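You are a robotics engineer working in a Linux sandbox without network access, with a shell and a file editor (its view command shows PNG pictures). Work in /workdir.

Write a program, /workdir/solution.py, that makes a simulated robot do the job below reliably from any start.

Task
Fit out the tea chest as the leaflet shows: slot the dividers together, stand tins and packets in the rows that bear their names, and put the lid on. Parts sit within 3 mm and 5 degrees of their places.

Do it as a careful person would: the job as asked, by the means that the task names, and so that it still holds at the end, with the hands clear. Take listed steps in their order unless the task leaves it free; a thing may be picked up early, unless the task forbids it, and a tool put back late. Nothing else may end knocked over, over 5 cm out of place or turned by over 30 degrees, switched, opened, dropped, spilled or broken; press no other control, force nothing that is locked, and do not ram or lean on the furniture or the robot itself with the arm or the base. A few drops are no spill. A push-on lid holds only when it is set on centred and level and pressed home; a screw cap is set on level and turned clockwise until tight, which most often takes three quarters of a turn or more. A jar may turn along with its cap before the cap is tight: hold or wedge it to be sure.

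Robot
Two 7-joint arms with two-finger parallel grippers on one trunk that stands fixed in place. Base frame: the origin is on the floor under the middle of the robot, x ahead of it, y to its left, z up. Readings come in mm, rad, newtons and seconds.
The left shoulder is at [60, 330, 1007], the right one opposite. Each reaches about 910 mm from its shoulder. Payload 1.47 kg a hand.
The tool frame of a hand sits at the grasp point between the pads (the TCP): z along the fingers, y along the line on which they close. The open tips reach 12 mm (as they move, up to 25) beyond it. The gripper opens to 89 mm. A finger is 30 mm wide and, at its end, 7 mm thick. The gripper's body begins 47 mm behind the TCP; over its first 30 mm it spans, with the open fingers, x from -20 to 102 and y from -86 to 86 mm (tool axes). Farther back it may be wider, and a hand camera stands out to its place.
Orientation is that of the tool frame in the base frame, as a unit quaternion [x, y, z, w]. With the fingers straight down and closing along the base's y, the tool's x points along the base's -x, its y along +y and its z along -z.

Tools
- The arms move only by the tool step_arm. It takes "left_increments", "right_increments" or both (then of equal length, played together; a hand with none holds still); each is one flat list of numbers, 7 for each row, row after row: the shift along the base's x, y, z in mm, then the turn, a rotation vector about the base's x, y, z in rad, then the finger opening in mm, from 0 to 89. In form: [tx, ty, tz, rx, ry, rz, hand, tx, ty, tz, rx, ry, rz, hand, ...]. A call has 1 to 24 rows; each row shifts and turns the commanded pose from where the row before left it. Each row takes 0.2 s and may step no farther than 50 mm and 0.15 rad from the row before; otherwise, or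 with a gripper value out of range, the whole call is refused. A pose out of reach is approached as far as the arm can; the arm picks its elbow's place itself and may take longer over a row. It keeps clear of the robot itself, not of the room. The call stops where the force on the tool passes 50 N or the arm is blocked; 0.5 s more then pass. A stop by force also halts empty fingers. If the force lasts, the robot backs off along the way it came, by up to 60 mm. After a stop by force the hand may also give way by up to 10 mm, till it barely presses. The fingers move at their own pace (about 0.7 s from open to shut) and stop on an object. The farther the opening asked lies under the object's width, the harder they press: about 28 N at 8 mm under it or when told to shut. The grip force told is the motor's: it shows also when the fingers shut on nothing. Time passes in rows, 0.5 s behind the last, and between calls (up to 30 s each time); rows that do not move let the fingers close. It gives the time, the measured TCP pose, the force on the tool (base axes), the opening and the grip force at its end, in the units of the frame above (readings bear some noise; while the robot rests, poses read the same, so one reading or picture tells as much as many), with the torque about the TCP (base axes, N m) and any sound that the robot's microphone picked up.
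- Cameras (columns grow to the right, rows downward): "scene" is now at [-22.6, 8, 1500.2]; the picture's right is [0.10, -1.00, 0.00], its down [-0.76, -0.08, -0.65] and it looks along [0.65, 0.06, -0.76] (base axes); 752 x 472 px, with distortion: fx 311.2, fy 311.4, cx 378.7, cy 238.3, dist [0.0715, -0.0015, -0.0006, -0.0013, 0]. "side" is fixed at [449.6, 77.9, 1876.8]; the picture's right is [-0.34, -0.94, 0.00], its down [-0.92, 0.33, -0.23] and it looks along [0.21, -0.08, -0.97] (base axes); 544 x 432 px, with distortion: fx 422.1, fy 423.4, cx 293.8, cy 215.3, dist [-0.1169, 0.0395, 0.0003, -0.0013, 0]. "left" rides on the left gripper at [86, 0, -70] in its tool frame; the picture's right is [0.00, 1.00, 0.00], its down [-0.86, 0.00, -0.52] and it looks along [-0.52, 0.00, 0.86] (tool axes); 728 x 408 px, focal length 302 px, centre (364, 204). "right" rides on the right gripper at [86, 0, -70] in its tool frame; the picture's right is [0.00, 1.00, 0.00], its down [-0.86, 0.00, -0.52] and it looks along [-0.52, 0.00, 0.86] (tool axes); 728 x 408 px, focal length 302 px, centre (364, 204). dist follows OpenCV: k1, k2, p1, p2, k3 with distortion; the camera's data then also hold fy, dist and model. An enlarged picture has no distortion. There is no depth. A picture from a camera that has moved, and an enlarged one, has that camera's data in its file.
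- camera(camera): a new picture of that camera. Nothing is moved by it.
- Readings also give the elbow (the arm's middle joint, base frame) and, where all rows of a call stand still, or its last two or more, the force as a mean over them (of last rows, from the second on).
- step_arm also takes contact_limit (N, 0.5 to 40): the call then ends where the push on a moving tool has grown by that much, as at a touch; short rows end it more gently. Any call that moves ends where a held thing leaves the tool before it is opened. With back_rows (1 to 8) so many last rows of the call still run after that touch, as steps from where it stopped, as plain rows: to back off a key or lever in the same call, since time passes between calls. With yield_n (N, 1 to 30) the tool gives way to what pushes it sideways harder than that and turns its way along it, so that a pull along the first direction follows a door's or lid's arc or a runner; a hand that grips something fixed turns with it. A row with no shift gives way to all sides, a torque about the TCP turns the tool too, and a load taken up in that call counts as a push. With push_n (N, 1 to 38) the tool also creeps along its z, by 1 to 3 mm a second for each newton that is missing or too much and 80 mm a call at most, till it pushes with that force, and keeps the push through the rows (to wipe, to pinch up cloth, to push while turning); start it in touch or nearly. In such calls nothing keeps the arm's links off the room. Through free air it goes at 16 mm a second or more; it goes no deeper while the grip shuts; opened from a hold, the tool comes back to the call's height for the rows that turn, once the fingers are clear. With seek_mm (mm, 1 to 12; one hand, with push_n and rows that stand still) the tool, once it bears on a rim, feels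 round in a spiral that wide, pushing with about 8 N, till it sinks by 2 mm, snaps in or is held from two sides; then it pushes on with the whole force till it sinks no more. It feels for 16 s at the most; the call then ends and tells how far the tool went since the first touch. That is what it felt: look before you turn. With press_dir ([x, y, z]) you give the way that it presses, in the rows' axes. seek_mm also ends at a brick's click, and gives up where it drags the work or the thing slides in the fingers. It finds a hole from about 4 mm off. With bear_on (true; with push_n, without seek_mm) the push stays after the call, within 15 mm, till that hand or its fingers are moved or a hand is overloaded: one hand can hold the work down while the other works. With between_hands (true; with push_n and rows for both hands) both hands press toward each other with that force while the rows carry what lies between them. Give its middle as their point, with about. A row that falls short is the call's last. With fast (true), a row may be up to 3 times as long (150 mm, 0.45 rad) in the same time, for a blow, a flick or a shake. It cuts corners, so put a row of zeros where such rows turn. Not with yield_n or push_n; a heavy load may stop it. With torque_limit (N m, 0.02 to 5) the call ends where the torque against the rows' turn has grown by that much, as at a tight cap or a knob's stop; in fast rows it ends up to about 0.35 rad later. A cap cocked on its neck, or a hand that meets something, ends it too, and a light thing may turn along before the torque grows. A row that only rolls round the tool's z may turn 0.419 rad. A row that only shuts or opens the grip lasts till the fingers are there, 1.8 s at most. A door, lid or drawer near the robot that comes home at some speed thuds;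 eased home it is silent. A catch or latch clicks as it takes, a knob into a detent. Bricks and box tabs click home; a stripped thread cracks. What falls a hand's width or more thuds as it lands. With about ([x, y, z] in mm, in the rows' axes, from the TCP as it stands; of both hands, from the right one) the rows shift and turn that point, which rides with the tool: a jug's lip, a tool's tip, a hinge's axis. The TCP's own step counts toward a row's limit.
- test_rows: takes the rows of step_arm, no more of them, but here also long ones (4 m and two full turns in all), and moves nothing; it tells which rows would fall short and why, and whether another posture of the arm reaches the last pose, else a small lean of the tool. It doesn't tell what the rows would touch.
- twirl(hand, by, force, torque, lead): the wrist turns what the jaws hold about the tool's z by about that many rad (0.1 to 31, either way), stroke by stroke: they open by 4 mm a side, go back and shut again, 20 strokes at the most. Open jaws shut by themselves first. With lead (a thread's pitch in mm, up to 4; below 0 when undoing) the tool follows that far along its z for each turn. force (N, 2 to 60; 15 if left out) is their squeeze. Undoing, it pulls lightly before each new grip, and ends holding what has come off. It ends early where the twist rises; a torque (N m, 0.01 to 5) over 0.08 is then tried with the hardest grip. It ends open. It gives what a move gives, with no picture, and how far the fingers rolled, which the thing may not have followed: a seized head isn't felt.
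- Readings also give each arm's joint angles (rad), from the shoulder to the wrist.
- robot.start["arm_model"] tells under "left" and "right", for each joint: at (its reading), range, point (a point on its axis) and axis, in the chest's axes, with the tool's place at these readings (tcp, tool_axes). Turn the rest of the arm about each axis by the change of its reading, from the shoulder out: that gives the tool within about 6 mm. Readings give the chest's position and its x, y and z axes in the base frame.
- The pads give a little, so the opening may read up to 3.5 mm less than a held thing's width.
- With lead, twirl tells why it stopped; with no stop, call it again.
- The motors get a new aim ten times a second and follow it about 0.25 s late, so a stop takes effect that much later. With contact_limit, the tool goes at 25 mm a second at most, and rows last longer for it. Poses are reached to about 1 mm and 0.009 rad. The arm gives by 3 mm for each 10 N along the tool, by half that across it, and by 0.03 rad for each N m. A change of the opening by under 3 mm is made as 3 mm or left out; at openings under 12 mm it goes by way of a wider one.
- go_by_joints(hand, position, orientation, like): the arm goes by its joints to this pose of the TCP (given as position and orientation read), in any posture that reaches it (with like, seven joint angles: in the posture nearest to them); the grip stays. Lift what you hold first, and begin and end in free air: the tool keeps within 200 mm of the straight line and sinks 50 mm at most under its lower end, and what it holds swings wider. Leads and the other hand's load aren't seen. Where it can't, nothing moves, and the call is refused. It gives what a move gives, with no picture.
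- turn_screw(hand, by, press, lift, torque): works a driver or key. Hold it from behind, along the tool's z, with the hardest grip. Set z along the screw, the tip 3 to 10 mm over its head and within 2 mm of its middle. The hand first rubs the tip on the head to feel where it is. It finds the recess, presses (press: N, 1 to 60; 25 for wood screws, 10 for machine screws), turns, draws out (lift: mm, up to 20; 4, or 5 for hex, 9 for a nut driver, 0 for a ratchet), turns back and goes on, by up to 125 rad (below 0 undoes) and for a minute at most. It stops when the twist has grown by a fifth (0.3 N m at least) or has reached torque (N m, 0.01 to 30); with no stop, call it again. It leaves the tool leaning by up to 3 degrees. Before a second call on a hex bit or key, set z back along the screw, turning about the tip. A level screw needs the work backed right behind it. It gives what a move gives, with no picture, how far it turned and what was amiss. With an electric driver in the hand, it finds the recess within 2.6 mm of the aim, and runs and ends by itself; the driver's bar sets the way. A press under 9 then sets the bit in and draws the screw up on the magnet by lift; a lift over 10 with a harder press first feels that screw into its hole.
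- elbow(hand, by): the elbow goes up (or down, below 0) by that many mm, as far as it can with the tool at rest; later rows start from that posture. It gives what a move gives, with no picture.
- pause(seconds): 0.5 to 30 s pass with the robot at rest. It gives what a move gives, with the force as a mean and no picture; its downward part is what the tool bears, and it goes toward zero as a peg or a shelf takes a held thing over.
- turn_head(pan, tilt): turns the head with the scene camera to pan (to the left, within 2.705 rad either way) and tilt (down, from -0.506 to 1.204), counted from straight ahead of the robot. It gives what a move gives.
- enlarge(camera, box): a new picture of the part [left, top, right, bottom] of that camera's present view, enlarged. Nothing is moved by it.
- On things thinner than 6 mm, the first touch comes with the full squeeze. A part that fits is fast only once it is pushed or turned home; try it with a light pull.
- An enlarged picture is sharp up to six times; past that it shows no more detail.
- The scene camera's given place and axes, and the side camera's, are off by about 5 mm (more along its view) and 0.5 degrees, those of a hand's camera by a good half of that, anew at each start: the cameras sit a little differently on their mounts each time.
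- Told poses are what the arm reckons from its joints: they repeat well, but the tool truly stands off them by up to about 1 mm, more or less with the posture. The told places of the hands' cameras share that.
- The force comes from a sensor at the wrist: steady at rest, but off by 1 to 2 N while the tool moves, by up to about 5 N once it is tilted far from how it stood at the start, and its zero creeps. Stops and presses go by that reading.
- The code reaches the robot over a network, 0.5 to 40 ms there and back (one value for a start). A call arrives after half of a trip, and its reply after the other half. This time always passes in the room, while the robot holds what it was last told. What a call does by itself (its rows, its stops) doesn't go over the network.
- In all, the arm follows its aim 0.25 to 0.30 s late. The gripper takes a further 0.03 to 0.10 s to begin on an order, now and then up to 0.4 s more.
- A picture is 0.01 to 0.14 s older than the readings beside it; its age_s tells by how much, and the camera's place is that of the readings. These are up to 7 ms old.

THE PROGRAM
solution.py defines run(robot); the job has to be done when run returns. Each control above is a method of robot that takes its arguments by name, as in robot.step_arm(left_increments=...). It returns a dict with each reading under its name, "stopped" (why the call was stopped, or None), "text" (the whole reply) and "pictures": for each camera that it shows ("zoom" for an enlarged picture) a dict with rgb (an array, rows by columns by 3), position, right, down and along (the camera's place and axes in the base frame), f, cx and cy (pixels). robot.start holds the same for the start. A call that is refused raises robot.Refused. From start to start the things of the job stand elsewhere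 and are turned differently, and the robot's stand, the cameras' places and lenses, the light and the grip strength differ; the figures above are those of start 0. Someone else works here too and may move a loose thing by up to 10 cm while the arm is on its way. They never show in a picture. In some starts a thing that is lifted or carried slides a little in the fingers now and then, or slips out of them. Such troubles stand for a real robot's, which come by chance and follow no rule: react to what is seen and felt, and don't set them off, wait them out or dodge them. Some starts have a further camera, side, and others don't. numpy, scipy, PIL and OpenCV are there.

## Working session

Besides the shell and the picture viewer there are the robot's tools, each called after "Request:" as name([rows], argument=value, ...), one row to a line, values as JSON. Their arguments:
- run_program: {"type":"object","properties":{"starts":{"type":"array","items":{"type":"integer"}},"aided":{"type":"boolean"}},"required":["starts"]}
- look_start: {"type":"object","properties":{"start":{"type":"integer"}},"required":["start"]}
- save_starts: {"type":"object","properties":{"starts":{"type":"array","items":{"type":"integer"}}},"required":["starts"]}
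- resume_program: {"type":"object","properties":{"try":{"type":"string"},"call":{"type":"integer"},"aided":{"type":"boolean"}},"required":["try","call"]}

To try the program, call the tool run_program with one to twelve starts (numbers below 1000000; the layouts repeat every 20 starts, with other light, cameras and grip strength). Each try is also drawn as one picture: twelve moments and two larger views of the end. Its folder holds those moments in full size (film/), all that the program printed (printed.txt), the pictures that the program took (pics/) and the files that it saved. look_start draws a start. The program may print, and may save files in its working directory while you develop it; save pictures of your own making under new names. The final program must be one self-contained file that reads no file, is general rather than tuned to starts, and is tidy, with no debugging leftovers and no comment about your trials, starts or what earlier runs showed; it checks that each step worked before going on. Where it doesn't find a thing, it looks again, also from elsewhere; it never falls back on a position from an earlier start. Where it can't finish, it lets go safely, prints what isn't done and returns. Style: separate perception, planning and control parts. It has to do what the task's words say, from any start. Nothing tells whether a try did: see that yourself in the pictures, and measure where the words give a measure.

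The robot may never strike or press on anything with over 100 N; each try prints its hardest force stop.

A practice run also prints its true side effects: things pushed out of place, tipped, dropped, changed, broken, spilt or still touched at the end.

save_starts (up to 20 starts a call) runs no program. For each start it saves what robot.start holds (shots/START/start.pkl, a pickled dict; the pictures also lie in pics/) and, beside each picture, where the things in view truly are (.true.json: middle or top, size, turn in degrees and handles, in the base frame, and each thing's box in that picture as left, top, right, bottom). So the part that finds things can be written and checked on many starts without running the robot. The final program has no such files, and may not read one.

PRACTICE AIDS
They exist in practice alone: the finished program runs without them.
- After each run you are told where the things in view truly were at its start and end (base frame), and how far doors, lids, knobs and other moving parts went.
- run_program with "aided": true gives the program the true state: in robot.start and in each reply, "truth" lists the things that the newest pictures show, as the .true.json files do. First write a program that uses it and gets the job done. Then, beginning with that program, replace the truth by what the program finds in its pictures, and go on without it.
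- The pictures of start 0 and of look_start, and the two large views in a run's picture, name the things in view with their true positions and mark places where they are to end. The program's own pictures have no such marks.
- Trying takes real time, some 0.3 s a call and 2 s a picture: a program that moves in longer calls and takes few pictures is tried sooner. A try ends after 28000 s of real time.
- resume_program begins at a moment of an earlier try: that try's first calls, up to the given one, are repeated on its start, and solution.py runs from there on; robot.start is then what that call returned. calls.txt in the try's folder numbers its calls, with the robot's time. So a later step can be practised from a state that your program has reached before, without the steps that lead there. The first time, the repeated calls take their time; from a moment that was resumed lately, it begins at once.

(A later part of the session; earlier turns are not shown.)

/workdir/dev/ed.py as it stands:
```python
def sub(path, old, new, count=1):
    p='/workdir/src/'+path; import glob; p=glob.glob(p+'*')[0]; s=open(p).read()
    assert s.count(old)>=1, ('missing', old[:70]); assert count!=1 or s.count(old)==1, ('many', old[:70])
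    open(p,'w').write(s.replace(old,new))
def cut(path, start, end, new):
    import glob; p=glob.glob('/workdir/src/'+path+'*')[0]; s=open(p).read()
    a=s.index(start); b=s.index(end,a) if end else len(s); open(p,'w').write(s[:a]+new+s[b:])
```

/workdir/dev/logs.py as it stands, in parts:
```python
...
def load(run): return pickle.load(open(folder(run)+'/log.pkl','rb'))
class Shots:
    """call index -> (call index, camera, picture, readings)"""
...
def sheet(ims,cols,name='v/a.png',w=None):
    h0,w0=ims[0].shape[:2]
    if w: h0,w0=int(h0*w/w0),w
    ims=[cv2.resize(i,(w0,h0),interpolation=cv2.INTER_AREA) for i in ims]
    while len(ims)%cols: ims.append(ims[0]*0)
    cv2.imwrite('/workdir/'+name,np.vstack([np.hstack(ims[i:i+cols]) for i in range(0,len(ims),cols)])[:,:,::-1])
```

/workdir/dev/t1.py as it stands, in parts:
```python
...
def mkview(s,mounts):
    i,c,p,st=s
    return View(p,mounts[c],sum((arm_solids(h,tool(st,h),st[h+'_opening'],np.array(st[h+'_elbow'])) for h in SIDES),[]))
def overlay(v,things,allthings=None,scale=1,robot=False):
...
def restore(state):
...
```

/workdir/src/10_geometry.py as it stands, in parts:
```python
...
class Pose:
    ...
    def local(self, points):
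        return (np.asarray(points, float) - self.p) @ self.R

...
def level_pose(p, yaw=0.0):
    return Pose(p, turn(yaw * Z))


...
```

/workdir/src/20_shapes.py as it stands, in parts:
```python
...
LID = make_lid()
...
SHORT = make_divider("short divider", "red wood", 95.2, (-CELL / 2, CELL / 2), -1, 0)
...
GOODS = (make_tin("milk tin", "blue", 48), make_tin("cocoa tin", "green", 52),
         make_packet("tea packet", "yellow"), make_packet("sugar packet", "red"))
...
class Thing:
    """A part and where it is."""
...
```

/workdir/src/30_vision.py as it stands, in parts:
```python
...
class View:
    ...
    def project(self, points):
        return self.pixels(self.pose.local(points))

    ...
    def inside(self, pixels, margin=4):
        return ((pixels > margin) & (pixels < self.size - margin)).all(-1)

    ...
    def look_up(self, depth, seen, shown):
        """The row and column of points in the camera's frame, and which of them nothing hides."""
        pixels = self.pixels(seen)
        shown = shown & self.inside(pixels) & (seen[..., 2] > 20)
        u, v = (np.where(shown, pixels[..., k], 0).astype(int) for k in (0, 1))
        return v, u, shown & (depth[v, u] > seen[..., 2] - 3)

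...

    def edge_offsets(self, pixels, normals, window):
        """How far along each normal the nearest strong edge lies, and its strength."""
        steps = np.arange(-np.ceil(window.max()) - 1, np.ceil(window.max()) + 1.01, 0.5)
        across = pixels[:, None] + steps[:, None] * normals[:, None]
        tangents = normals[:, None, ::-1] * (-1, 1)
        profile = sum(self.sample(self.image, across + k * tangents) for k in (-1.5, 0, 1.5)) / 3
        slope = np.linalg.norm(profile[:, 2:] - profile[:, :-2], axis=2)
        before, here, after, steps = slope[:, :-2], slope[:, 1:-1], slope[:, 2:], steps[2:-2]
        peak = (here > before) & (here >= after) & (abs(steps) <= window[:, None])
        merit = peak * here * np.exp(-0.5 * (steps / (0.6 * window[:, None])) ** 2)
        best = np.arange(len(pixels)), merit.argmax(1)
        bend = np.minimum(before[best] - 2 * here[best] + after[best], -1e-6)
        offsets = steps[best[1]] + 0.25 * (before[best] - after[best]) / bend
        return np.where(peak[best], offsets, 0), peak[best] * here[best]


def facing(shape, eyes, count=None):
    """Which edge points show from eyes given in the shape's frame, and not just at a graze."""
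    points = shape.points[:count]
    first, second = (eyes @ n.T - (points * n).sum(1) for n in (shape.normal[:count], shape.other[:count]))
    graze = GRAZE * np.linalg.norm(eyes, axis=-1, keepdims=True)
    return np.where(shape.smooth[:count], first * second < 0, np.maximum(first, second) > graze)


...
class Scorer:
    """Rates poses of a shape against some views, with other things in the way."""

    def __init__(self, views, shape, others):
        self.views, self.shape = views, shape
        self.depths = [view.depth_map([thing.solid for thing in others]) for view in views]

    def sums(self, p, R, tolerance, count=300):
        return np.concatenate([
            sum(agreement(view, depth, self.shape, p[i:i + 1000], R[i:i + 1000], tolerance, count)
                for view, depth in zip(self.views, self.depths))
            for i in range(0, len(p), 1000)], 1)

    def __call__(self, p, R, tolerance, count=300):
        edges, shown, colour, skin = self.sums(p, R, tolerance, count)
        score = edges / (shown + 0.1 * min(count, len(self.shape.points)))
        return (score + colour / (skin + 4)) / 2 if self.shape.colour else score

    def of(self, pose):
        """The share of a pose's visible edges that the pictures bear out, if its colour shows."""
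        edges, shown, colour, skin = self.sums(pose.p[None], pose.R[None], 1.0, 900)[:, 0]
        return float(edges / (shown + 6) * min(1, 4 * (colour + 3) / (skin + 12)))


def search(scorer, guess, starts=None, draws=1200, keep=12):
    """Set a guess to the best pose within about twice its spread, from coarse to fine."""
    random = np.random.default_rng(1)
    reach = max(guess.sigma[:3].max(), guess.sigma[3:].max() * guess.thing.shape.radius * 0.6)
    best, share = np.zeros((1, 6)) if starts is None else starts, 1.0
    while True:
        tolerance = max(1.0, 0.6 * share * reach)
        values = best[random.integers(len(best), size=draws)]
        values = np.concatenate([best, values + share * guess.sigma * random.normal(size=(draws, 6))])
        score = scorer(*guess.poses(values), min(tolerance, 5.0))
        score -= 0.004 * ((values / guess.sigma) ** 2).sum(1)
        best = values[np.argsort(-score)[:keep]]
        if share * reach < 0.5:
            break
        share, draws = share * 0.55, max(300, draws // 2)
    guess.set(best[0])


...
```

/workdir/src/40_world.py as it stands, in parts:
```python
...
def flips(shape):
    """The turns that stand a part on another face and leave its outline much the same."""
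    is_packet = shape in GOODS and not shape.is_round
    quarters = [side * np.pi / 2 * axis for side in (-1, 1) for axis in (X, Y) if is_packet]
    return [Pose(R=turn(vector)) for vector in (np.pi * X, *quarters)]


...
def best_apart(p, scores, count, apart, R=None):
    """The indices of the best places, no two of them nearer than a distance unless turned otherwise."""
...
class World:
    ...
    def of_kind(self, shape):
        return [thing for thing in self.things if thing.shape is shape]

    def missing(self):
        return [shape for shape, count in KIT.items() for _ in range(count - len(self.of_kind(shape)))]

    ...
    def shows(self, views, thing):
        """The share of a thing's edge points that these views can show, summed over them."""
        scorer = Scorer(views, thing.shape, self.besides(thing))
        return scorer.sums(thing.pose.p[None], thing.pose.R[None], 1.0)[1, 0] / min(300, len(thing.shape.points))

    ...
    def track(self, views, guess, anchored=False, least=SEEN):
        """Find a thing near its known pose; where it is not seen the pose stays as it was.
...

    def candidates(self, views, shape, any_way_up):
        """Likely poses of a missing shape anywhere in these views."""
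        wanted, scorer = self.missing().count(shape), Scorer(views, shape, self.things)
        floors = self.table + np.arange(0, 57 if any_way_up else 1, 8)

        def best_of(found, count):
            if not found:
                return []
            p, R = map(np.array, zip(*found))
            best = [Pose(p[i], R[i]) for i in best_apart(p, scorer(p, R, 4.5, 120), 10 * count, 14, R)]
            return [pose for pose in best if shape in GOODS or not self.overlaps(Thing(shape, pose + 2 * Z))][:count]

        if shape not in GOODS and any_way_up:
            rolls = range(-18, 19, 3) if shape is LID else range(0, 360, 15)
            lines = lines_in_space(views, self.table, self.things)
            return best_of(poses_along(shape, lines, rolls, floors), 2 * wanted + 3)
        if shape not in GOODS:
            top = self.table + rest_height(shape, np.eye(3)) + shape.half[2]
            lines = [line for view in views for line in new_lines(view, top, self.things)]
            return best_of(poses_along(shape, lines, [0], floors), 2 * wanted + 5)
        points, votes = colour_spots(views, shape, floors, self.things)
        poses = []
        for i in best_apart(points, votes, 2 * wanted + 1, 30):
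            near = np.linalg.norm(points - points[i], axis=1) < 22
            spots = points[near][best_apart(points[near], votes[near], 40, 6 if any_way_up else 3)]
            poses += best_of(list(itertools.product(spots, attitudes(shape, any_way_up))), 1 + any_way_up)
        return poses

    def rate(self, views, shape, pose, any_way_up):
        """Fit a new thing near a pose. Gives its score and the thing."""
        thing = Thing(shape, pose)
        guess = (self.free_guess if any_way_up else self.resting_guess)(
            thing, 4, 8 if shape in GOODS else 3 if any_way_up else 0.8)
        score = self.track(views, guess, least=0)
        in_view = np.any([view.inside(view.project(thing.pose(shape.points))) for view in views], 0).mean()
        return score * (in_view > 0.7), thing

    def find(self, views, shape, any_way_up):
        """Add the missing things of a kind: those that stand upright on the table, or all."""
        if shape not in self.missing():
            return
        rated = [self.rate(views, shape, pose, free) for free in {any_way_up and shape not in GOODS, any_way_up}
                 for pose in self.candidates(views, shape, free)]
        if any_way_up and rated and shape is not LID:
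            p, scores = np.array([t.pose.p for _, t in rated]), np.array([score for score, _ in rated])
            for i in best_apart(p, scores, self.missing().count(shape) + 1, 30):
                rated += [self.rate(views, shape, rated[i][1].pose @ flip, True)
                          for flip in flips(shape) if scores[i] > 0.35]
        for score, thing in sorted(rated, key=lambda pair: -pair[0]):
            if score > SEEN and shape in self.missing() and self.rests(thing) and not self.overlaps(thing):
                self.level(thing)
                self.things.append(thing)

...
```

Request:
run_program(starts=[115,121,122,123,124,125], aided=true)

```text
start 115: the program ran to its end; ended at 1314 s after 818 calls; force stops 0; side effects: none; picture: runs/025_start115/film.png
truly, at the start (base frame, mm): milk tin middle [769.0, -160.0, 752.0], turned -90.0 degrees; milk tin middle [684.0, -312.0, 752.0], turned -90.0 degrees; milk tin middle [599.0, -160.0, 752.0], turned -90.0 degrees; cocoa tin middle [769.0, -236.0, 754.0], turned -90.0 degrees; cocoa tin middle [684.0, -388.0, 754.0], turned -90.0 degrees; cocoa tin middle [599.0, -236.0, 754.0], turned -90.0 degrees; tea packet middle [769.0, -312.0, 753.0], turned -90.0 degrees; tea packet middle [684.0, -160.0, 753.0], turned -90.0 degrees; tea packet middle [599.0, -312.0, 753.0], turned -90.0 degrees; sugar packet middle [769.0, -388.0, 753.0], turned -90.0 degrees; sugar packet middle [684.0, -236.0, 753.0], turned -90.0 degrees; sugar packet middle [599.0, -388.0, 753.0], turned -90.0 degrees; long divider middle [819.0, 40.0, 742.0], turned -90.0 degrees; long divider middle [859.0, 40.0, 742.0], turned -90.0 degrees; short divider middle [558.0, 345.0, 742.0], turned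 -90.0 degrees; short divider middle [594.0, 345.0, 742.0], turned -90.0 degrees
truly, at the end (base frame, mm): milk tin middle [669.0, 138.0, 760.0], turned -87.0 degrees; milk tin middle [604.0, 138.0, 760.0], turned -88.0 degrees; milk tin middle [736.0, 137.0, 760.0], turned -86.0 degrees; cocoa tin middle [736.0, 73.0, 762.0], turned -91.0 degrees; cocoa tin middle [604.0, 73.0, 762.0], turned -90.0 degrees; cocoa tin middle [670.0, 72.0, 762.0], turned -90.0 degrees; tea packet middle [736.0, 7.0, 761.0], turned -90.0 degrees; tea packet middle [605.0, 7.0, 761.0], turned -90.0 degrees; tea packet middle [670.0, 7.0, 761.0], turned -90.0 degrees; sugar packet middle [735.0, -60.0, 761.0], turned -90.0 degrees; sugar packet middle [604.0, -59.0, 761.0], turned -90.0 degrees; sugar packet middle [669.0, -59.0, 761.0], turned -90.0 degrees; long divider middle [636.0, 40.0, 750.0], turned -90.0 degrees; long divider middle [703.0, 39.0, 750.0], turned -90.0 degrees; short divider middle [670.0, -26.0, 750.0], turned 179.0 degrees; short divider middle [670.0, 39.0, 750.0], turned 179.0 degrees
Looking again: dropped on purpose.
Looking again: dropped on purpose.
Looking again: dropped on purpose.
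Looking again: dropped on purpose.
Looking again: dropped on purpose.
Looking again: dropped on purpose.
Looking again: dropped on purpose.
Looking again: dropped on purpose.
Looking again: dropped on purpose.
The tea chest is fitted out.
calls 819 pics 219 cpu 403 sim 1314.5

start 121: the program ran to its end; ended at 1022 s after 681 calls; force stops 0; side effects: none; picture: runs/025_start121/film.png
truly, at the start (base frame, mm): milk tin middle [769.0, -160.0, 752.0], turned -90.0 degrees; milk tin middle [684.0, -312.0, 752.0], turned -90.0 degrees; milk tin middle [599.0, -160.0, 752.0], turned -90.0 degrees; cocoa tin middle [769.0, -236.0, 754.0], turned -90.0 degrees; cocoa tin middle [684.0, -388.0, 754.0], turned -90.0 degrees; cocoa tin middle [599.0, -236.0, 754.0], turned -90.0 degrees; tea packet middle [769.0, -312.0, 753.0], turned -90.0 degrees; tea packet middle [684.0, -160.0, 753.0], turned -90.0 degrees; tea packet middle [599.0, -312.0, 753.0], turned -90.0 degrees; sugar packet middle [769.0, -388.0, 753.0], turned -90.0 degrees; sugar packet middle [684.0, -236.0, 753.0], turned -90.0 degrees; sugar packet middle [599.0, -388.0, 753.0], turned -90.0 degrees; long divider middle [819.0, 40.0, 742.0], turned -90.0 degrees; long divider middle [859.0, 40.0, 742.0], turned -90.0 degrees; short divider middle [558.0, 345.0, 742.0], turned -90.0 degrees; short divider middle [594.0, 345.0, 742.0], turned -90.0 degrees
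truly, at the end (base frame, mm): milk tin middle [670.0, 139.0, 760.0], turned -88.0 degrees; milk tin middle [604.0, 139.0, 760.0], turned -87.0 degrees; milk tin middle [736.0, 139.0, 760.0], turned -88.0 degrees; cocoa tin middle [736.0, 73.0, 762.0], turned -90.0 degrees; cocoa tin middle [670.0, 72.0, 762.0], turned -89.0 degrees; cocoa tin middle [604.0, 72.0, 762.0], turned -89.0 degrees; tea packet middle [671.0, 6.0, 761.0], turned -90.0 degrees; tea packet middle [736.0, 7.0, 761.0], turned -90.0 degrees; tea packet middle [604.0, 6.0, 761.0], turned -90.0 degrees; sugar packet middle [736.0, -60.0, 761.0], turned -90.0 degrees; sugar packet middle [604.0, -60.0, 761.0], turned -90.0 degrees; sugar packet middle [670.0, -59.0, 761.0], turned -90.0 degrees; long divider middle [637.0, 39.0, 750.0], turned -90.0 degrees; long divider middle [703.0, 39.0, 750.0], turned -90.0 degrees; short divider middle [671.0, 39.0, 750.0], turned -180.0 degrees; short divider middle [671.0, -27.0, 750.0], turned -180.0 degrees
Looking again: dropped on purpose.
Looking again: dropped on purpose.
Looking again: dropped on purpose.
Looking again: the cocoa tin is not where it was.
Looking again: dropped on purpose.
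Looking again: dropped on purpose.
Looking again: dropped on purpose.
The tea chest is fitted out.
calls 682 pics 174 cpu 296 sim 1022.1

start 122: the program ran to its end; ended at 935 s after 645 calls; force stops 0; side effects: none; picture: runs/025_start122/film.png
truly, at the start (base frame, mm): milk tin middle [769.0, -160.0, 752.0], turned -90.0 degrees; milk tin middle [684.0, -312.0, 752.0], turned -90.0 degrees; milk tin middle [599.0, -160.0, 752.0], turned -90.0 degrees; cocoa tin middle [769.0, -236.0, 754.0], turned -90.0 degrees; cocoa tin middle [684.0, -388.0, 754.0], turned -90.0 degrees; cocoa tin middle [599.0, -236.0, 754.0], turned -90.0 degrees; tea packet middle [769.0, -312.0, 753.0], turned -90.0 degrees; tea packet middle [684.0, -160.0, 753.0], turned -90.0 degrees; tea packet middle [599.0, -312.0, 753.0], turned -90.0 degrees; sugar packet middle [769.0, -388.0, 753.0], turned -90.0 degrees; sugar packet middle [684.0, -236.0, 753.0], turned -90.0 degrees; sugar packet middle [599.0, -388.0, 753.0], turned -90.0 degrees; long divider middle [819.0, 40.0, 742.0], turned -90.0 degrees; long divider middle [859.0, 40.0, 742.0], turned -90.0 degrees; short divider middle [558.0, 345.0, 742.0], turned -90.0 degrees; short divider middle [594.0, 345.0, 742.0], turned -90.0 degrees
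truly, at the end (base frame, mm): milk tin middle [670.0, 138.0, 760.0], turned -89.0 degrees; milk tin middle [604.0, 139.0, 760.0], turned -89.0 degrees; milk tin middle [737.0, 138.0, 760.0], turned -87.0 degrees; cocoa tin middle [736.0, 72.0, 762.0], turned -91.0 degrees; cocoa tin middle [604.0, 72.0, 762.0], turned -90.0 degrees; cocoa tin middle [670.0, 73.0, 762.0], turned -91.0 degrees; tea packet middle [604.0, 7.0, 761.0], turned -90.0 degrees; tea packet middle [737.0, 7.0, 761.0], turned -90.0 degrees; tea packet middle [670.0, 6.0, 761.0], turned -90.0 degrees; sugar packet middle [603.0, -60.0, 761.0], turned -90.0 degrees; sugar packet middle [736.0, -60.0, 761.0], turned -90.0 degrees; sugar packet middle [670.0, -59.0, 761.0], turned -90.0 degrees; long divider middle [637.0, 39.0, 750.0], turned -90.0 degrees; long divider middle [703.0, 39.0, 750.0], turned -90.0 degrees; short divider middle [670.0, -27.0, 750.0], turned -180.0 degrees; short divider middle [669.0, 105.0, 750.0], turned -180.0 degrees
Looking again: dropped on purpose.
Looking again: dropped on purpose.
Looking again: dropped on purpose.
Looking again: dropped on purpose.
The tea chest is fitted out.
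calls 646 pics 149 cpu 232 sim 934.6

start 123: the program ran to its end; ended at 968 s after 642 calls; force stops 0; side effects: none; picture: runs/025_start123/film.png
truly, at the start (base frame, mm): milk tin middle [769.0, -160.0, 752.0], turned -90.0 degrees; milk tin middle [684.0, -312.0, 752.0], turned -90.0 degrees; milk tin middle [599.0, -160.0, 752.0], turned -90.0 degrees; cocoa tin middle [769.0, -236.0, 754.0], turned -90.0 degrees; cocoa tin middle [684.0, -388.0, 754.0], turned -90.0 degrees; cocoa tin middle [599.0, -236.0, 754.0], turned -90.0 degrees; tea packet middle [769.0, -312.0, 753.0], turned -90.0 degrees; tea packet middle [684.0, -160.0, 753.0], turned -90.0 degrees; tea packet middle [599.0, -312.0, 753.0], turned -90.0 degrees; sugar packet middle [769.0, -388.0, 753.0], turned -90.0 degrees; sugar packet middle [684.0, -236.0, 753.0], turned -90.0 degrees; sugar packet middle [599.0, -388.0, 753.0], turned -90.0 degrees; long divider middle [819.0, 40.0, 742.0], turned -90.0 degrees; long divider middle [859.0, 40.0, 742.0], turned -90.0 degrees; short divider middle [558.0, 345.0, 742.0], turned -90.0 degrees; short divider middle [594.0, 345.0, 742.0], turned -90.0 degrees
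truly, at the end (base frame, mm): milk tin middle [736.0, 139.0, 760.0], turned -86.0 degrees; milk tin middle [669.0, 138.0, 760.0], turned -88.0 degrees; milk tin middle [604.0, 139.0, 760.0], turned -87.0 degrees; cocoa tin middle [669.0, 73.0, 762.0], turned -90.0 degrees; cocoa tin middle [736.0, 73.0, 762.0], turned -89.0 degrees; cocoa tin middle [604.0, 73.0, 762.0], turned -90.0 degrees; tea packet middle [603.0, 7.0, 761.0], turned -90.0 degrees; tea packet middle [735.0, 6.0, 761.0], turned -90.0 degrees; tea packet middle [669.0, 7.0, 761.0], turned -90.0 degrees; sugar packet middle [603.0, -59.0, 761.0], turned -91.0 degrees; sugar packet middle [735.0, -59.0, 761.0], turned -90.0 degrees; sugar packet middle [669.0, -59.0, 761.0], turned -90.0 degrees; long divider middle [636.0, 40.0, 750.0], turned -90.0 degrees; long divider middle [702.0, 40.0, 750.0], turned -90.0 degrees; short divider middle [670.0, 40.0, 750.0], turned 180.0 degrees; short divider middle [670.0, -26.0, 750.0], turned 180.0 degrees
Looking again: dropped on purpose.
Looking again: dropped on purpose.
Looking again: dropped on purpose.
Looking again: dropped on purpose.
Looking again: dropped on purpose.
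The tea chest is fitted out.
calls 643 pics 154 cpu 217 sim 967.8

start 124: the program ran to its end; ended at 468 s after 277 calls; force stops 0; side effects: none; picture: runs/025_start124/film.png
truly, at the start (base frame, mm): milk tin middle [769.0, -160.0, 752.0], turned -90.0 degrees; milk tin middle [684.0, -312.0, 752.0], turned -90.0 degrees; milk tin middle [599.0, -160.0, 752.0], turned -90.0 degrees; cocoa tin middle [769.0, -236.0, 754.0], turned -90.0 degrees; cocoa tin middle [684.0, -388.0, 754.0], turned -90.0 degrees; cocoa tin middle [599.0, -236.0, 754.0], turned -90.0 degrees; tea packet middle [769.0, -312.0, 753.0], turned -90.0 degrees; tea packet middle [684.0, -160.0, 753.0], turned -90.0 degrees; tea packet middle [599.0, -312.0, 753.0], turned -90.0 degrees; sugar packet middle [769.0, -388.0, 753.0], turned -90.0 degrees; sugar packet middle [684.0, -236.0, 753.0], turned -90.0 degrees; sugar packet middle [599.0, -388.0, 753.0], turned -90.0 degrees; long divider middle [819.0, 40.0, 742.0], turned -90.0 degrees; long divider middle [859.0, 40.0, 742.0], turned -90.0 degrees; short divider middle [558.0, 345.0, 742.0], turned -90.0 degrees; short divider middle [594.0, 345.0, 742.0], turned -90.0 degrees
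truly, at the end (base frame, mm): milk tin middle [769.0, -160.0, 752.0], turned -90.0 degrees; milk tin middle [684.0, -312.0, 752.0], turned -90.0 degrees; milk tin middle [599.0, -160.0, 752.0], turned -90.0 degrees; cocoa tin middle [769.0, -236.0, 754.0], turned -90.0 degrees; cocoa tin middle [684.0, -388.0, 754.0], turned -90.0 degrees; cocoa tin middle [599.0, -236.0, 754.0], turned -90.0 degrees; tea packet middle [769.0, -312.0, 753.0], turned -90.0 degrees; tea packet middle [684.0, -160.0, 753.0], turned -90.0 degrees; tea packet middle [599.0, -312.0, 753.0], turned -90.0 degrees; sugar packet middle [769.0, -388.0, 753.0], turned -90.0 degrees; sugar packet middle [684.0, -236.0, 753.0], turned -90.0 degrees; sugar packet middle [599.0, -388.0, 753.0], turned -90.0 degrees; long divider middle [636.0, 39.0, 750.0], turned -90.0 degrees; long divider middle [702.0, 39.0, 750.0], turned -90.0 degrees; short divider middle [669.0, 105.0, 750.0], turned 180.0 degrees; short divider middle [594.0, 345.0, 742.0], turned -90.0 degrees
Looking again: dropped on purpose.
Looking again: no short divider is at hand.
Looking again: no short divider is at hand.
Looking again: no short divider is at hand.
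Looking again: no short divider is at hand.
Looking again: no short divider is at hand.
Looking again: no short divider is at hand.
Looking again: no short divider is at hand.
Looking again: no short divider is at hand.
Looking again: no short divider is at hand.
Looking again: no short divider is at hand.
Not in place: short divider, milk tin, milk tin, milk tin, cocoa tin, cocoa tin, cocoa tin, tea packet, tea packet, tea packet, sugar packet, sugar packet, sugar packet, lid.
calls 278 pics 76 cpu 230 sim 372.8

start 125: the program ran to its end; ended at 1167 s after 736 calls; force stops 0; side effects: none; picture: runs/025_start125/film.png
truly, at the start (base frame, mm): milk tin middle [769.0, -160.0, 752.0], turned -90.0 degrees; milk tin middle [684.0, -312.0, 752.0], turned -90.0 degrees; milk tin middle [599.0, -160.0, 752.0], turned -90.0 degrees; cocoa tin middle [769.0, -236.0, 754.0], turned -90.0 degrees; cocoa tin middle [684.0, -388.0, 754.0], turned -90.0 degrees; cocoa tin middle [599.0, -236.0, 754.0], turned -90.0 degrees; tea packet middle [769.0, -312.0, 753.0], turned -90.0 degrees; tea packet middle [684.0, -160.0, 753.0], turned -90.0 degrees; tea packet middle [599.0, -312.0, 753.0], turned -90.0 degrees; sugar packet middle [769.0, -388.0, 753.0], turned -90.0 degrees; sugar packet middle [684.0, -236.0, 753.0], turned -90.0 degrees; sugar packet middle [599.0, -388.0, 753.0], turned -90.0 degrees; long divider middle [819.0, 40.0, 742.0], turned -90.0 degrees; long divider middle [859.0, 40.0, 742.0], turned -90.0 degrees; short divider middle [558.0, 345.0, 742.0], turned -90.0 degrees; short divider middle [594.0, 345.0, 742.0], turned -90.0 degrees
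truly, at the end (base frame, mm): milk tin middle [669.0, 138.0, 760.0], turned -88.0 degrees; milk tin middle [604.0, 139.0, 760.0], turned -88.0 degrees; milk tin middle [737.0, 139.0, 760.0], turned -90.0 degrees; cocoa tin middle [669.0, 73.0, 762.0], turned -90.0 degrees; cocoa tin middle [736.0, 73.0, 762.0], turned -90.0 degrees; cocoa tin middle [604.0, 73.0, 762.0], turned -90.0 degrees; tea packet middle [736.0, 7.0, 761.0], turned -90.0 degrees; tea packet middle [670.0, 7.0, 761.0], turned -90.0 degrees; tea packet middle [604.0, 6.0, 761.0], turned -90.0 degrees; sugar packet middle [603.0, -59.0, 761.0], turned -90.0 degrees; sugar packet middle [735.0, -59.0, 761.0], turned -90.0 degrees; sugar packet middle [670.0, -59.0, 761.0], turned -90.0 degrees; long divider middle [637.0, 39.0, 750.0], turned 90.0 degrees; long divider middle [703.0, 40.0, 750.0], turned -90.0 degrees; short divider middle [670.0, 40.0, 750.0], turned -180.0 degrees; short divider middle [670.0, -26.0, 750.0], turned -179.0 degrees
Looking again: dropped on purpose.
Looking again: dropped on purpose.
Looking again: dropped on purpose.
Looking again: the cocoa tin is not where it was.
Looking again: dropped on purpose.
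Looking again: dropped on purpose.
Looking again: dropped on purpose.
Looking again: dropped on purpose.
The tea chest is fitted out.
calls 737 pics 196 cpu 382 sim 1167.2
```

```bash
cd /workdir; ./sm 025_start124 | head -20; ls runs/025_start124/pics | tail -5; grep -n "SURVEY" runs/025_start124/notes.txt | head
```

```text
[25] PLAN long [818 38 741] yaw -90 left cost 23 w 6 op 22 toolz [33 -25 -90] -> place [635 38 749] yaw -90
[73] FILLED long misfit 0.3
[73] PLAN long [858 38 741] yaw -90 left cost 35 w 6 op 22 toolz [51 -25 -81] -> place [701 38 749] yaw -90
[120] FILLED long misfit 0.32
[120] PLAN short [557 343 741] yaw 90 left cost 7 w 6 op 22 toolz [-0 25 -96] -> place [668 -28 749] yaw -0
[131] DROPPED short row 5 of 22 [578 268 833]
[150] FOUND short [565 320 749] yaw -96 | [0 1 -0] yaw -96 tilt 4
[150] PLAN short [629 343 741] yaw -89 left cost 8 w 6 op 14 toolz [-0 17 -98] -> place [668 -27 749] yaw -180
[198] FILLED short misfit 0.19
[198] PLAN short [565 320 749] yaw -96 left cost 6 w 6 op 22 toolz [4 18 -98] -> place [668 103 749] yaw -180
[246] FILLED short misfit 0.27
[246] TROUBLE no short is at hand
[253] TROUBLE no short is at hand
[256] TROUBLE no short is at hand
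[259] TROUBLE no short is at hand
[262] TROUBLE no short is at hand
[265] TROUBLE no short is at hand
[268] TROUBLE no short is at hand
[271] TROUBLE no short is at hand
[274] TROUBLE no short is at hand
309_zoom.png
310_zoom.json
310_zoom.png
311_zoom.json
311_zoom.png
12:[22] SURVEY
68:[25] SURVEYED missing [] cpu 34
185:[135] SURVEY
209:[150] SURVEYED missing [] cpu 89
314:[250] SURVEY
329:[253] SURVEYED missing [] cpu 127
331:[253] SURVEY
346:[256] SURVEYED missing [] cpu 139
348:[256] SURVEY
363:[259] SURVEYED missing [] cpu 151
```

```bash
cd /workdir; ./nt 025_start124 135 150 | grep -E "short|SURV"; ./nt 025_start124 250 253 | grep -E "short|SURV"; cat dev/t15.py; sed -n 136,152p runs/025_start124/calls.txt
```

```text
[135] SURVEY
[138] track short n3 0.71 [629.6 343.5 741.8] yaw -90.0 up [-0. -0.] d [-0.1 -0. -0. ] [0. -0. -0.] | [-35.6 1.5 0.2] yaw -90.0 tilt 0
[150] track short n9 0.74 [565.5 320.8 749.1] yaw -96.0 up [-0.9 4.4] d [0.2 -0.3 0.9] [1.4 0.2 0.2] | [0.5 1.2 -0.1] yaw -96.0 tilt 4
[150] track short n9 0.68 [565.8 320.8 748.6] yaw -96.1 up [0.7 -4.4] Z -1.00 d [0.1 -0. -0.3] [1.2 -0.3 -0.2] | [0.2 1.2 0.4] yaw -96.0 tilt 4
[150] track short n9 0.73 [775.3 489.9 780.1] yaw -174.2 up [10.4 -32.8] d [-6. -0.5 -6. ] [-3.8 0.5 0.6] | no truth near
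[150] track short n9 0.72 [760.2 488. 783. ] yaw -173.6 up [11.4 -32.7] d [-13.9 -0.3 -5.5] [-3.9 -0.6 0.6] | no truth near
[150] track short n9 0.67 [593.6 343.4 741.6] yaw 90.0 up [0. -0.] Z -1.00 d [-1.9 3.3 -0.4] [-15. -0. -0.1] | [0.4 1.6 0.4] yaw -90.0 tilt 0
[150] track short n9 0.68 [565.8 320.8 748.6] yaw -96.1 up [0.7 -4.4] Z -1.00 d [-0. -0.2 0.6] [-0.2 -0. 0. ] | [0.2 1.2 0.4] yaw -96.0 tilt 4
[150] track short n9 0.77 [781.5 493.2 775.1] yaw -175.6 up [-7.9 33.1] Z -0.83 d [-7.2 -0. 4.8] [-0. -2.5 0. ] | no truth near
[150] FOUND short divider [565.5 320.8 749.1] yaw -96.0 up [-0.9 4.4] | [0.5 1.2 -0.1] yaw -96.0 tilt 4
[150] SURVEYED missing [] cpu 89
[150] PLAN short divider [629.7 343.5 741.8] yaw -89.9 up [0. 0.] left cost 8 w 6.0 op 14 toolz [-0. 17.4 -98.5] -> place [668.7 -27.7 749.8] yaw -180.0 up [-0. -0.] cpu 91
[250] SURVEY
[253] SURVEYED missing [] cpu 127
[253] TROUBLE no short divider is at hand
[253] SURVEY
exec(open('/workdir/dev/t1.py').read())
ims=[]
for a in sys.argv[2:]:
    run,c=a.split(':'); S=Shots(run); ims.append(S[int(c)][2]['rgb'])
sheet(ims,int(sys.argv[1]))
136 192.9 s enlarge
137 193.0 s enlarge
138 193.0 s enlarge
139 200.4 s go_by_joints
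140 200.4 s camera
141 202.9 s go_by_joints
142 202.9 s camera
143 205.5 s go_by_joints
144 207.2 s go_by_joints
145 207.2 s camera
146 209.4 s go_by_joints
147 209.4 s camera
148 212.0 s go_by_joints
149 213.2 s enlarge
150 213.2 s enlarge
151 247.7 s step_arm
152 247.7 s camera
```

```bash
cd /workdir; cat dev/t1.py; python3 - <<'E'
import sys; sys.path.insert(0,'/workdir/dev')
from logs import *
import numpy as np
np.set_printoptions(precision=1,suppress=True)
log=load('025_start124')
for c in (25,130,150,253):
    print(c)
    for t in log[c][2]['state']['things']:
        if 'short' in t[0] or 'holder' in t[0] or 'lid' in t[0]: print('  ',t[0],t[1],t[2][:,0],t[2][:,2],t[3:])
E
./nt 025_start124 22 25 | grep short
```

```text
import sys,time; sys.path.insert(0,'/workdir/dev')
from logs import *
import glob
exec(''.join(open(f).read() for f in sorted(glob.glob('/workdir/src/*.py'))))
np.set_printoptions(precision=2,suppress=True,linewidth=170)
def tool(st,h): return Pose(st[h+'_position'],Rotation.from_quat(st[h+'_orientation']).as_matrix())
def mkview(s,mounts):
    i,c,p,st=s
    return View(p,mounts[c],sum((arm_solids(h,tool(st,h),st[h+'_opening'],np.array(st[h+'_elbow'])) for h in SIDES),[]))
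def overlay(v,things,allthings=None,scale=1,robot=False):
    im=cv2.resize(v.rgb,None,fx=scale,fy=scale,interpolation=cv2.INTER_CUBIC)
    if robot:
        m=np.isfinite(v.depth_map([]))[:v.size[1],:v.size[0]]; m=cv2.resize(m.astype(np.uint8),None,fx=scale,fy=scale)>0; im[m]=im[m]//2+np.uint8([0,0,100])
    for t in things:
        r=edge_residuals(v,t,allthings or things,1.0)
        if r is None: continue
        for u,w in zip(v.project(r[0]),r[3]): cv2.circle(im,tuple(((u*scale-.5)*16).astype(int)),12,(0,255,0) if w>0 else (255,0,255),-1,cv2.LINE_AA,4)
    return im
def pp(p): return f'{p.p} r {turn_of(p.R)/DEG}'
SHAPES={s.name:s for s in (CHEST,HOLDER,*KIT)}
def restore(state):
    mounts={'scene':Mount(6,.6),'left':Mount(3,.35),'right':Mount(3,.35)}
    for k,g in state.get('gains',{}).items(): mounts[k].gains=np.float32(g)
    for k in mounts: mounts[k].value=state['mounts'][k]
    things=[]
    for n,p,R,h,*rest in state['things']:
        things.append(Thing(SHAPES[n],Pose(p,R))); things[-1].held=h; things[-1].seated=bool(rest and rest[0])
    W=World(things[0]); W.things=things; W.table=state.get('table',W.table); W.rows=GOODS; W.homes=[Thing(SHAPES[n],Pose(p,R)) for n,p,R in state.get('homes',[])]
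    return W,mounts
25
130
   lid [768.6 350.3 727.8] [-1. -0.  0.] [0. 0. 1.] (False, False)
   short divider [680.4 370.  741.8] [-0.  1.  0.] [0. 0. 1.] (False, False)
   short divider [558.4 342.7 753.1] [ 0.  1. -0.] [0. 0. 1.] (True, False)
   short divider [629.7 343.5 741.8] [ 0. -1.  0.] [0. 0. 1.] (False, False)
   holder [818.7 139.9 732.8] [ 0. -1.  0.] [0. 0. 1.] (False, False)
   holder [818.8 -63.1 732.8] [ 0. -1.  0.] [0. 0. 1.] (False, False)
   holder [858.9 139.9 732.8] [ 0. -1.  0.] [0. 0. 1.] (False, False)
   holder [859.  -63.1 732.8] [ 0. -1.  0.] [0. 0. 1.] (False, False)
   holder [680.4 301.8 732.8] [-0.  1.  0.] [0. 0. 1.] (False, False)
   holder [680.4 438.2 732.8] [-0.  1.  0.] [0. 0. 1.] (False, False)
   holder [557.6 275.2 732.8] [-0.  1.  0.] [0. 0. 1.] (False, False)
   holder [557.5 411.6 732.8] [-0.  1.  0.] [0. 0. 1.] (False, False)
   holder [629.7 411.7 732.8] [ 0. -1.  0.] [0. 0. 1.] (False, False)
   holder [629.8 275.3 732.8] [ 0. -1.  0.] [0. 0. 1.] (False, False)
150
   lid [768.6 350.3 727.8] [-1. -0.  0.] [0. 0. 1.] (False, False)
   short divider [680.4 370.  741.8] [-0.  1. -0.] [-0.  0.  1.] (False, False)
   short divider [629.7 343.5 741.8] [ 0. -1.  0.] [-0.  0.  1.] (False, False)
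   holder [818.7 139.9 732.8] [ 0. -1.  0.] [0. 0. 1.] (False, False)
   holder [818.8 -63.1 732.8] [ 0. -1.  0.] [0. 0. 1.] (False, False)
   holder [858.9 139.9 732.8] [ 0. -1.  0.] [0. 0. 1.] (False, False)
   holder [859.  -63.1 732.8] [ 0. -1.  0.] [0. 0. 1.] (False, False)
   holder [680.4 301.8 732.8] [-0.  1.  0.] [0. 0. 1.] (False, False)
   holder [680.4 438.2 732.8] [-0.  1.  0.] [0. 0. 1.] (False, False)
   holder [557.6 275.2 732.8] [-0.  1.  0.] [0. 0. 1.] (False, False)
   holder [557.5 411.6 732.8] [-0.  1.  0.] [0. 0. 1.] (False, False)
   holder [629.7 411.7 732.8] [ 0. -1.  0.] [0. 0. 1.] (False, False)
   holder [629.8 275.3 732.8] [ 0. -1.  0.] [0. 0. 1.] (False, False)
253
   lid [768.6 350.3 727.8] [-1. -0.  0.] [0. 0. 1.] (False, False)
   short divider [680.4 370.  741.8] [-0.  1.  0.] [0. 0. 1.] (False, False)
   short divider [669.4 -28.1 749.6] [-1. -0. -0.] [-0. -0.  1.] (False, True)
   holder [818.7 139.9 732.8] [ 0. -1.  0.] [0. 0. 1.] (False, False)
   holder [818.8 -63.1 732.8] [ 0. -1.  0.] [0. 0. 1.] (False, False)
   holder [858.9 139.9 732.8] [ 0. -1.  0.] [0. 0. 1.] (False, False)
   holder [859.  -63.1 732.8] [ 0. -1.  0.] [0. 0. 1.] (False, False)
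   holder [680.4 301.8 732.8] [-0.  1.  0.] [0. 0. 1.] (False, False)
   holder [680.4 438.2 732.8] [-0.  1.  0.] [0. 0. 1.] (False, False)
   holder [557.6 275.2 732.8] [-0.  1.  0.] [0. 0. 1.] (False, False)
   holder [557.5 411.6 732.8] [-0.  1.  0.] [0. 0. 1.] (False, False)
   holder [629.7 411.7 732.8] [ 0. -1.  0.] [0. 0. 1.] (False, False)
   holder [629.8 275.3 732.8] [ 0. -1.  0.] [0. 0. 1.] (False, False)
   short divider [669.2 103.9 749.6] [-1. -0. -0.] [-0. -0.  1.] (False, True)
[25] track short n3 0.73 [557.5 343.4 741.8] yaw -90.0 up [-0. -0.] d [0. 0.2 0. ] [0. -0. 0.] | [0.5 1.6 0.2] yaw -90.0 tilt 0
[25] track short n3 0.72 [629.7 343.5 741.8] yaw -89.9 up [-0. -0.] d [0.2 -0. 0. ] [0. -0. 0.] | [-35.7 1.5 0.2] yaw -90.0 tilt 0
[25] track short n3 0.72 [593.9 343.6 741.7] yaw -89.9 up [-0. -0.] d [0.5 0.5 -0. ] [0. -0. 0.1] | [0.1 1.4 0.3] yaw -90.0 tilt 0
[25] track short n3 0.73 [557.5 343.4 741.8] yaw 90.0 up [-0. -0.] d [-0. -18.5 -0. ] [0. -0. -0.1] | [0.5 1.6 0.2] yaw -90.0 tilt 0
[25] track short n3 0.46 [557.5 363.1 741.7] yaw 90.0 up [-0. -0.] d [-0. -15.6 -0. ] [0. -0. -0.1] | [0.5 -18.1 0.3] yaw -90.0 tilt 0
[25] track short n3 0.72 [557.4 343.3 741.8] yaw 90.0 up [-0. -0.] d [0. 23. 0.1] [0. -0. -0.3] | [0.6 1.7 0.2] yaw -90.0 tilt 0
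[25] track short n3 0.38 [557.5 389.5 741.7] yaw 90.0 up [-0. 0.] d [0.1 -11.5 -0.1] [-0. -0. -0.1] | [0.5 -44.5 0.3] yaw -90.0 tilt 0
[25] track short n3 0.44 [629.8 384.8 741.7] yaw 89.9 up [-0. 0.] d [-3.9 -22.9 -0.1] [-0. -0. 0.2] | [-35.8 -39.8 0.3] yaw -90.0 tilt 0
[25] track short n3 0.45 [629.8 362.5 741.7] yaw 90.0 up [-0. -0.] d [-3.8 -27.5 -0.1] [0. -0. 0.3] | [-35.8 -17.5 0.3] yaw -90.0 tilt 0
[25] track short n3 0.38 [629.7 294.7 741.8] yaw 90.0 up [-0. 0.] d [-0.8 17.5 0. ] [-0. -0. 2.] | no truth near
[25] track short n3 0.77 [680.4 370. 741.8] yaw 90.0 up [-0. -0.] d [-0.6 -0. -0. ] [0. -0. -0.4] | no truth near
```

```bash
cd /workdir; cat dev/logs.py; cat dev/t20.py; cat > /tmp/a.py <<'E'
exec(open('/workdir/dev/t1.py').read())
S=Shots('025_start124'); log=load('025_start124')
W,m=restore(log[130][2]['state'])
ims=[]
fake=Thing(SHORT,level_pose((680.4,370,741.8),np.pi/2))
views=[mkview(S[c],m) for c in (23,24,25)]
for v in views[1:2]: ims.append(overlay(v,[fake],W.things,2))
print(W.shows(views,W.of_kind(SHORT)[0]), [W.shows(views,t) for t in W.things])
sheet(ims,1)
E
python3 /tmp/a.py
```

```text
import pickle,cv2,numpy as np,glob
def folder(run): return sorted(glob.glob(f'/workdir/runs/{run}*'),key=len)[0]
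def load(run): return pickle.load(open(folder(run)+'/log.pkl','rb'))
class Shots:
    """call index -> (call index, camera, picture, readings)"""
    def __init__(s,run):
        s.log=load(run); s.at={}; st={}
        files=sorted((f for f in glob.glob(folder(run)+'/pics/*.png') if '/000_' not in f),key=lambda f:int(f.split('/')[-1].split('_')[0]))
        files=files[max(0,len(files)-sum(l[0] in('camera','enlarge') for l in s.log)):]
        for i,(n,kw,r) in enumerate(s.log):
            if isinstance(r,str): continue
            st.update({k:v for k,v in r.items() if k!='pictures'})
            if n in('camera','enlarge'):
                p=r['pictures']; k=len(s.at); s.at[i]=(kw['camera'],p.get('zoom') or p[kw['camera']],dict(st),files[k] if k<len(files) else None)
    def __getitem__(s,i):
        c,p,st,f=s.at[i]; return i,c,dict(p,rgb=cv2.imread(f)[:,:,::-1].copy()),st
def sheet(ims,cols,name='v/a.png',w=None):
    h0,w0=ims[0].shape[:2]
    if w: h0,w0=int(h0*w/w0),w
    ims=[cv2.resize(i,(w0,h0),interpolation=cv2.INTER_AREA) for i in ims]
    while len(ims)%cols: ims.append(ims[0]*0)
    cv2.imwrite('/workdir/'+name,np.vstack([np.hstack(ims[i:i+cols]) for i in range(0,len(ims),cols)])[:,:,::-1])
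# offline: candidates for a missing divider or lid.  args run:lastcall:shape
exec(open('/workdir/dev/t1.py').read())
np.set_printoptions(precision=1)
def case(run,last):
    S=Shots(run); idx=[i for i in S.at if i<=last][-9:]
    W,m=restore(S.log[idx[-1]][2]['state']); views=[mkview(S[i],m) for i in idx]
    W.align([v for v,i in zip(views,idx) if S.at[i][0]!='scene'])
    truth=[t for i in idx for t in S.log[i][2].get('truth',[])]
    return W,views,truth
if __name__=='__main__':
  for a in sys.argv[1:]:
    run,last=a.split(':'); W,views,truth=case(run,int(last))
    for shape in set(W.missing()):
        t0=time.time(); c=W.candidates(views,shape,True); t1=time.time()
        print(a,shape.name,f'{t1-t0:.0f}s',{(tuple(t['centre']),t['yaw'],t['tilt']) for t in truth if t['name']==shape.name})
        sc=Scorer(views,shape,W.things)
        for p in c:
            s,t=W.rate(views,shape,p,True)
            print(f'  {sc(p.p[None],p.R[None],4.5,120)[0]:.2f}',p.p,f'{heading(p.x)/DEG:.0f} {angle(p.z,Z)/DEG:.0f} -> {s:.2f}',t.pose.p,f'{heading(t.pose.x)/DEG:.0f} {angle(t.pose.z,Z)/DEG:.0f}',W.overlaps(t))
        print(f'  rating {time.time()-t1:.0f}s')
0.10333333333333333 [np.float64(1.18), np.float64(0.84), np.float64(1.0866666666666667), np.float64(1.08), np.float64(0.10333333333333333), np.float64(0.79), np.float64(0.7566666666666667), np.float64(0.8033333333333333), np.float64(0.39666666666666667), np.float64(0.7266666666666667), np.float64(0.4), np.float64(0.38666666666666666), np.float64(0.37333333333333335), np.float64(0.6633333333333333), np.float64(0.8366666666666667), np.float64(0.5866666666666667), np.float64(0.6633333333333333), np.float64(0.5533333333333333), np.float64(0.6166666666666667), np.float64(1.1666666666666667), np.float64(1.1666666666666667), np.float64(1.1666666666666667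), np.float64(1.1666666666666667), np.float64(0.0), np.float64(0.0), np.float64(0.4722222222222222), np.float64(0.4861111111111111), np.float64(0.4166666666666667), np.float64(0.6527777777777778)]
```

View /workdir/v/a.png

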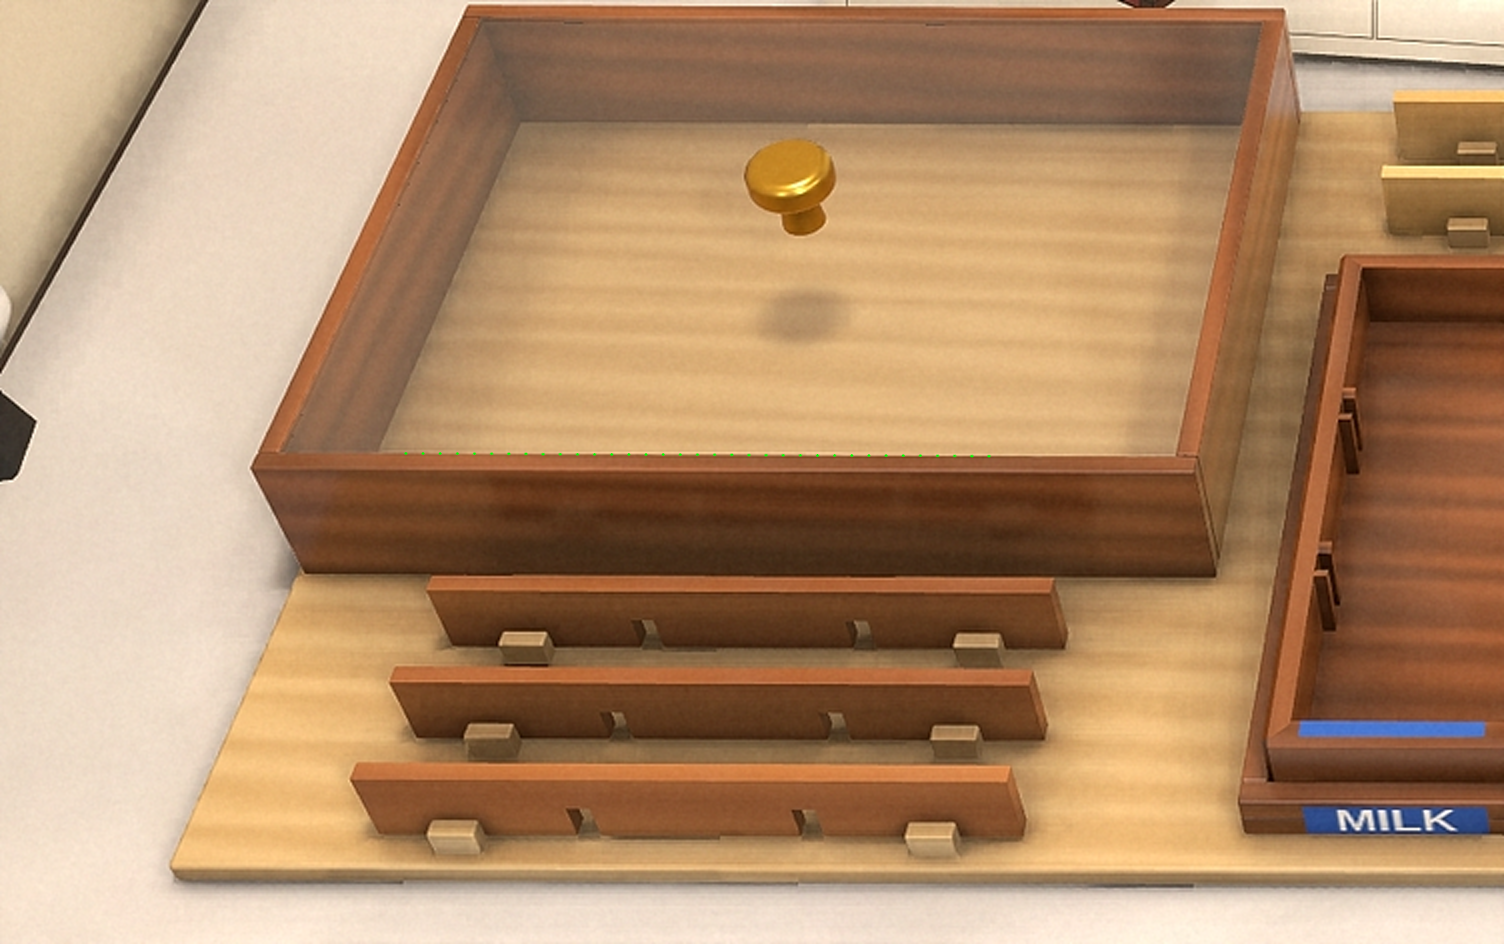

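```bash
cd /workdir; python3 - <<'E'
import sys; sys.path.insert(0,'dev')
from ed import *
sub('30','''    def edge_offsets(self, pixels, normals, window):''','''    def blank_edges(self, depth, thing):
        """Mark the pixels along a thing's visible edges as hidden in a depth map."""
        shape, pose = thing.shape, thing.pose
        shown = self.look_up(depth, self.pose.local(pose(shape.points)), facing(shape, pose.local(self.pose.p)))[2]
        ends = self.project(pose(shape.points[shown, None] + shape.along[shown, None] * [[-3], [3]]))
        cv2.polylines(depth, np.int32(ends), False, 0, 2)

    def edge_offsets(self, pixels, normals, window):''')
sub('30','''def search(scorer, guess, starts=None, draws=1200, keep=12):''','''class NewScorer(Scorer):
    """For a thing that is not known yet: the edges of known things don't count, and it takes more."""

    doubt = 20

    def __init__(self, views, shape, others):
        super().__init__(views, shape, others)
        for (view, depth), other in itertools.product(zip(views, self.depths), others):
            if other.shape not in GOODS:
                view.blank_edges(depth, other)


def search(scorer, guess, starts=None, draws=1200, keep=12):''')
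sub('30','''other things in the way."""

''','''other things in the way."""

    doubt = 6                   # so many edge points are taken to have missed

''')
sub('30','edges / (shown + 6)','edges / (shown + self.doubt)')
sub('40','''    def candidates(self, views, shape, any_way_up):
        """Likely poses of a missing shape anywhere in these views."""
        wanted, scorer = self.missing().count(shape), Scorer(views, shape, self.things)
''','''    def candidates(self, scorer, any_way_up):
        """Likely poses of a missing shape anywhere in a scorer's views."""
        views, shape = scorer.views, scorer.shape
        wanted = self.missing().count(shape)
''')
cut('40','    def rate(self','        for score, thing in sorted(rated','''    def rate(self, scorer, pose, any_way_up):
        """Fit a new thing near a pose. Gives its score and the thing."""
        views, shape = scorer.views, scorer.shape
        thing = Thing(shape, pose)
        guess = (self.free_guess if any_way_up else self.resting_guess)(
            thing, 4, 8 if shape in GOODS else 3 if any_way_up else 0.8)
        self.track(views, guess, least=0)
        in_view = np.any([view.inside(view.project(thing.pose(shape.points))) for view in views], 0).mean()
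        return scorer.of(thing.pose) * (in_view > 0.7), thing

    def find(self, views, shape, any_way_up):
        """Add the missing things of a kind: those that stand upright on the table, or all."""
        if shape not in self.missing():
            return
        scorer = NewScorer(views, shape, self.things)
        rated = [self.rate(scorer, pose, free) for free in {any_way_up and shape not in GOODS, any_way_up}
                 for pose in self.candidates(scorer, free)]
        if any_way_up and rated and shape is not LID:
            p, scores = np.array([t.pose.p for _, t in rated]), np.array([score for score, _ in rated])
            for i in best_apart(p, scores, self.missing().count(shape) + 1, 30):
                rated += [self.rate(scorer, rated[i][1].pose @ flip, True)
                          for flip in flips(shape) if scores[i] > 0.35]
''')
E
grep -n "any_way_up and shape" src/40_world.py; ls dev; ls runs | wc -l
```

```text
436:        rated = [self.rate(scorer, pose, free) for free in {any_way_up and shape not in GOODS, any_way_up}
base.py
cal006.pkl
core.py
e1.py
e2.py
e3.py
e4.py
e5.py
e6.py
e7.py
ed.py
logs.py
m1.py
m2.py
margins.py
mont.py
reach.py
replay.py
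shim.py
slips.py
t1.py
t10.py
t11.py
t12.py
t13.py
t14.py
t15.py
t16.py
t17.py
t18.py
t19.py
t2.py
t20.py
t3.py
t4.py
t5.py
t6.py
t7.py
t8.py
t9.py
54
```

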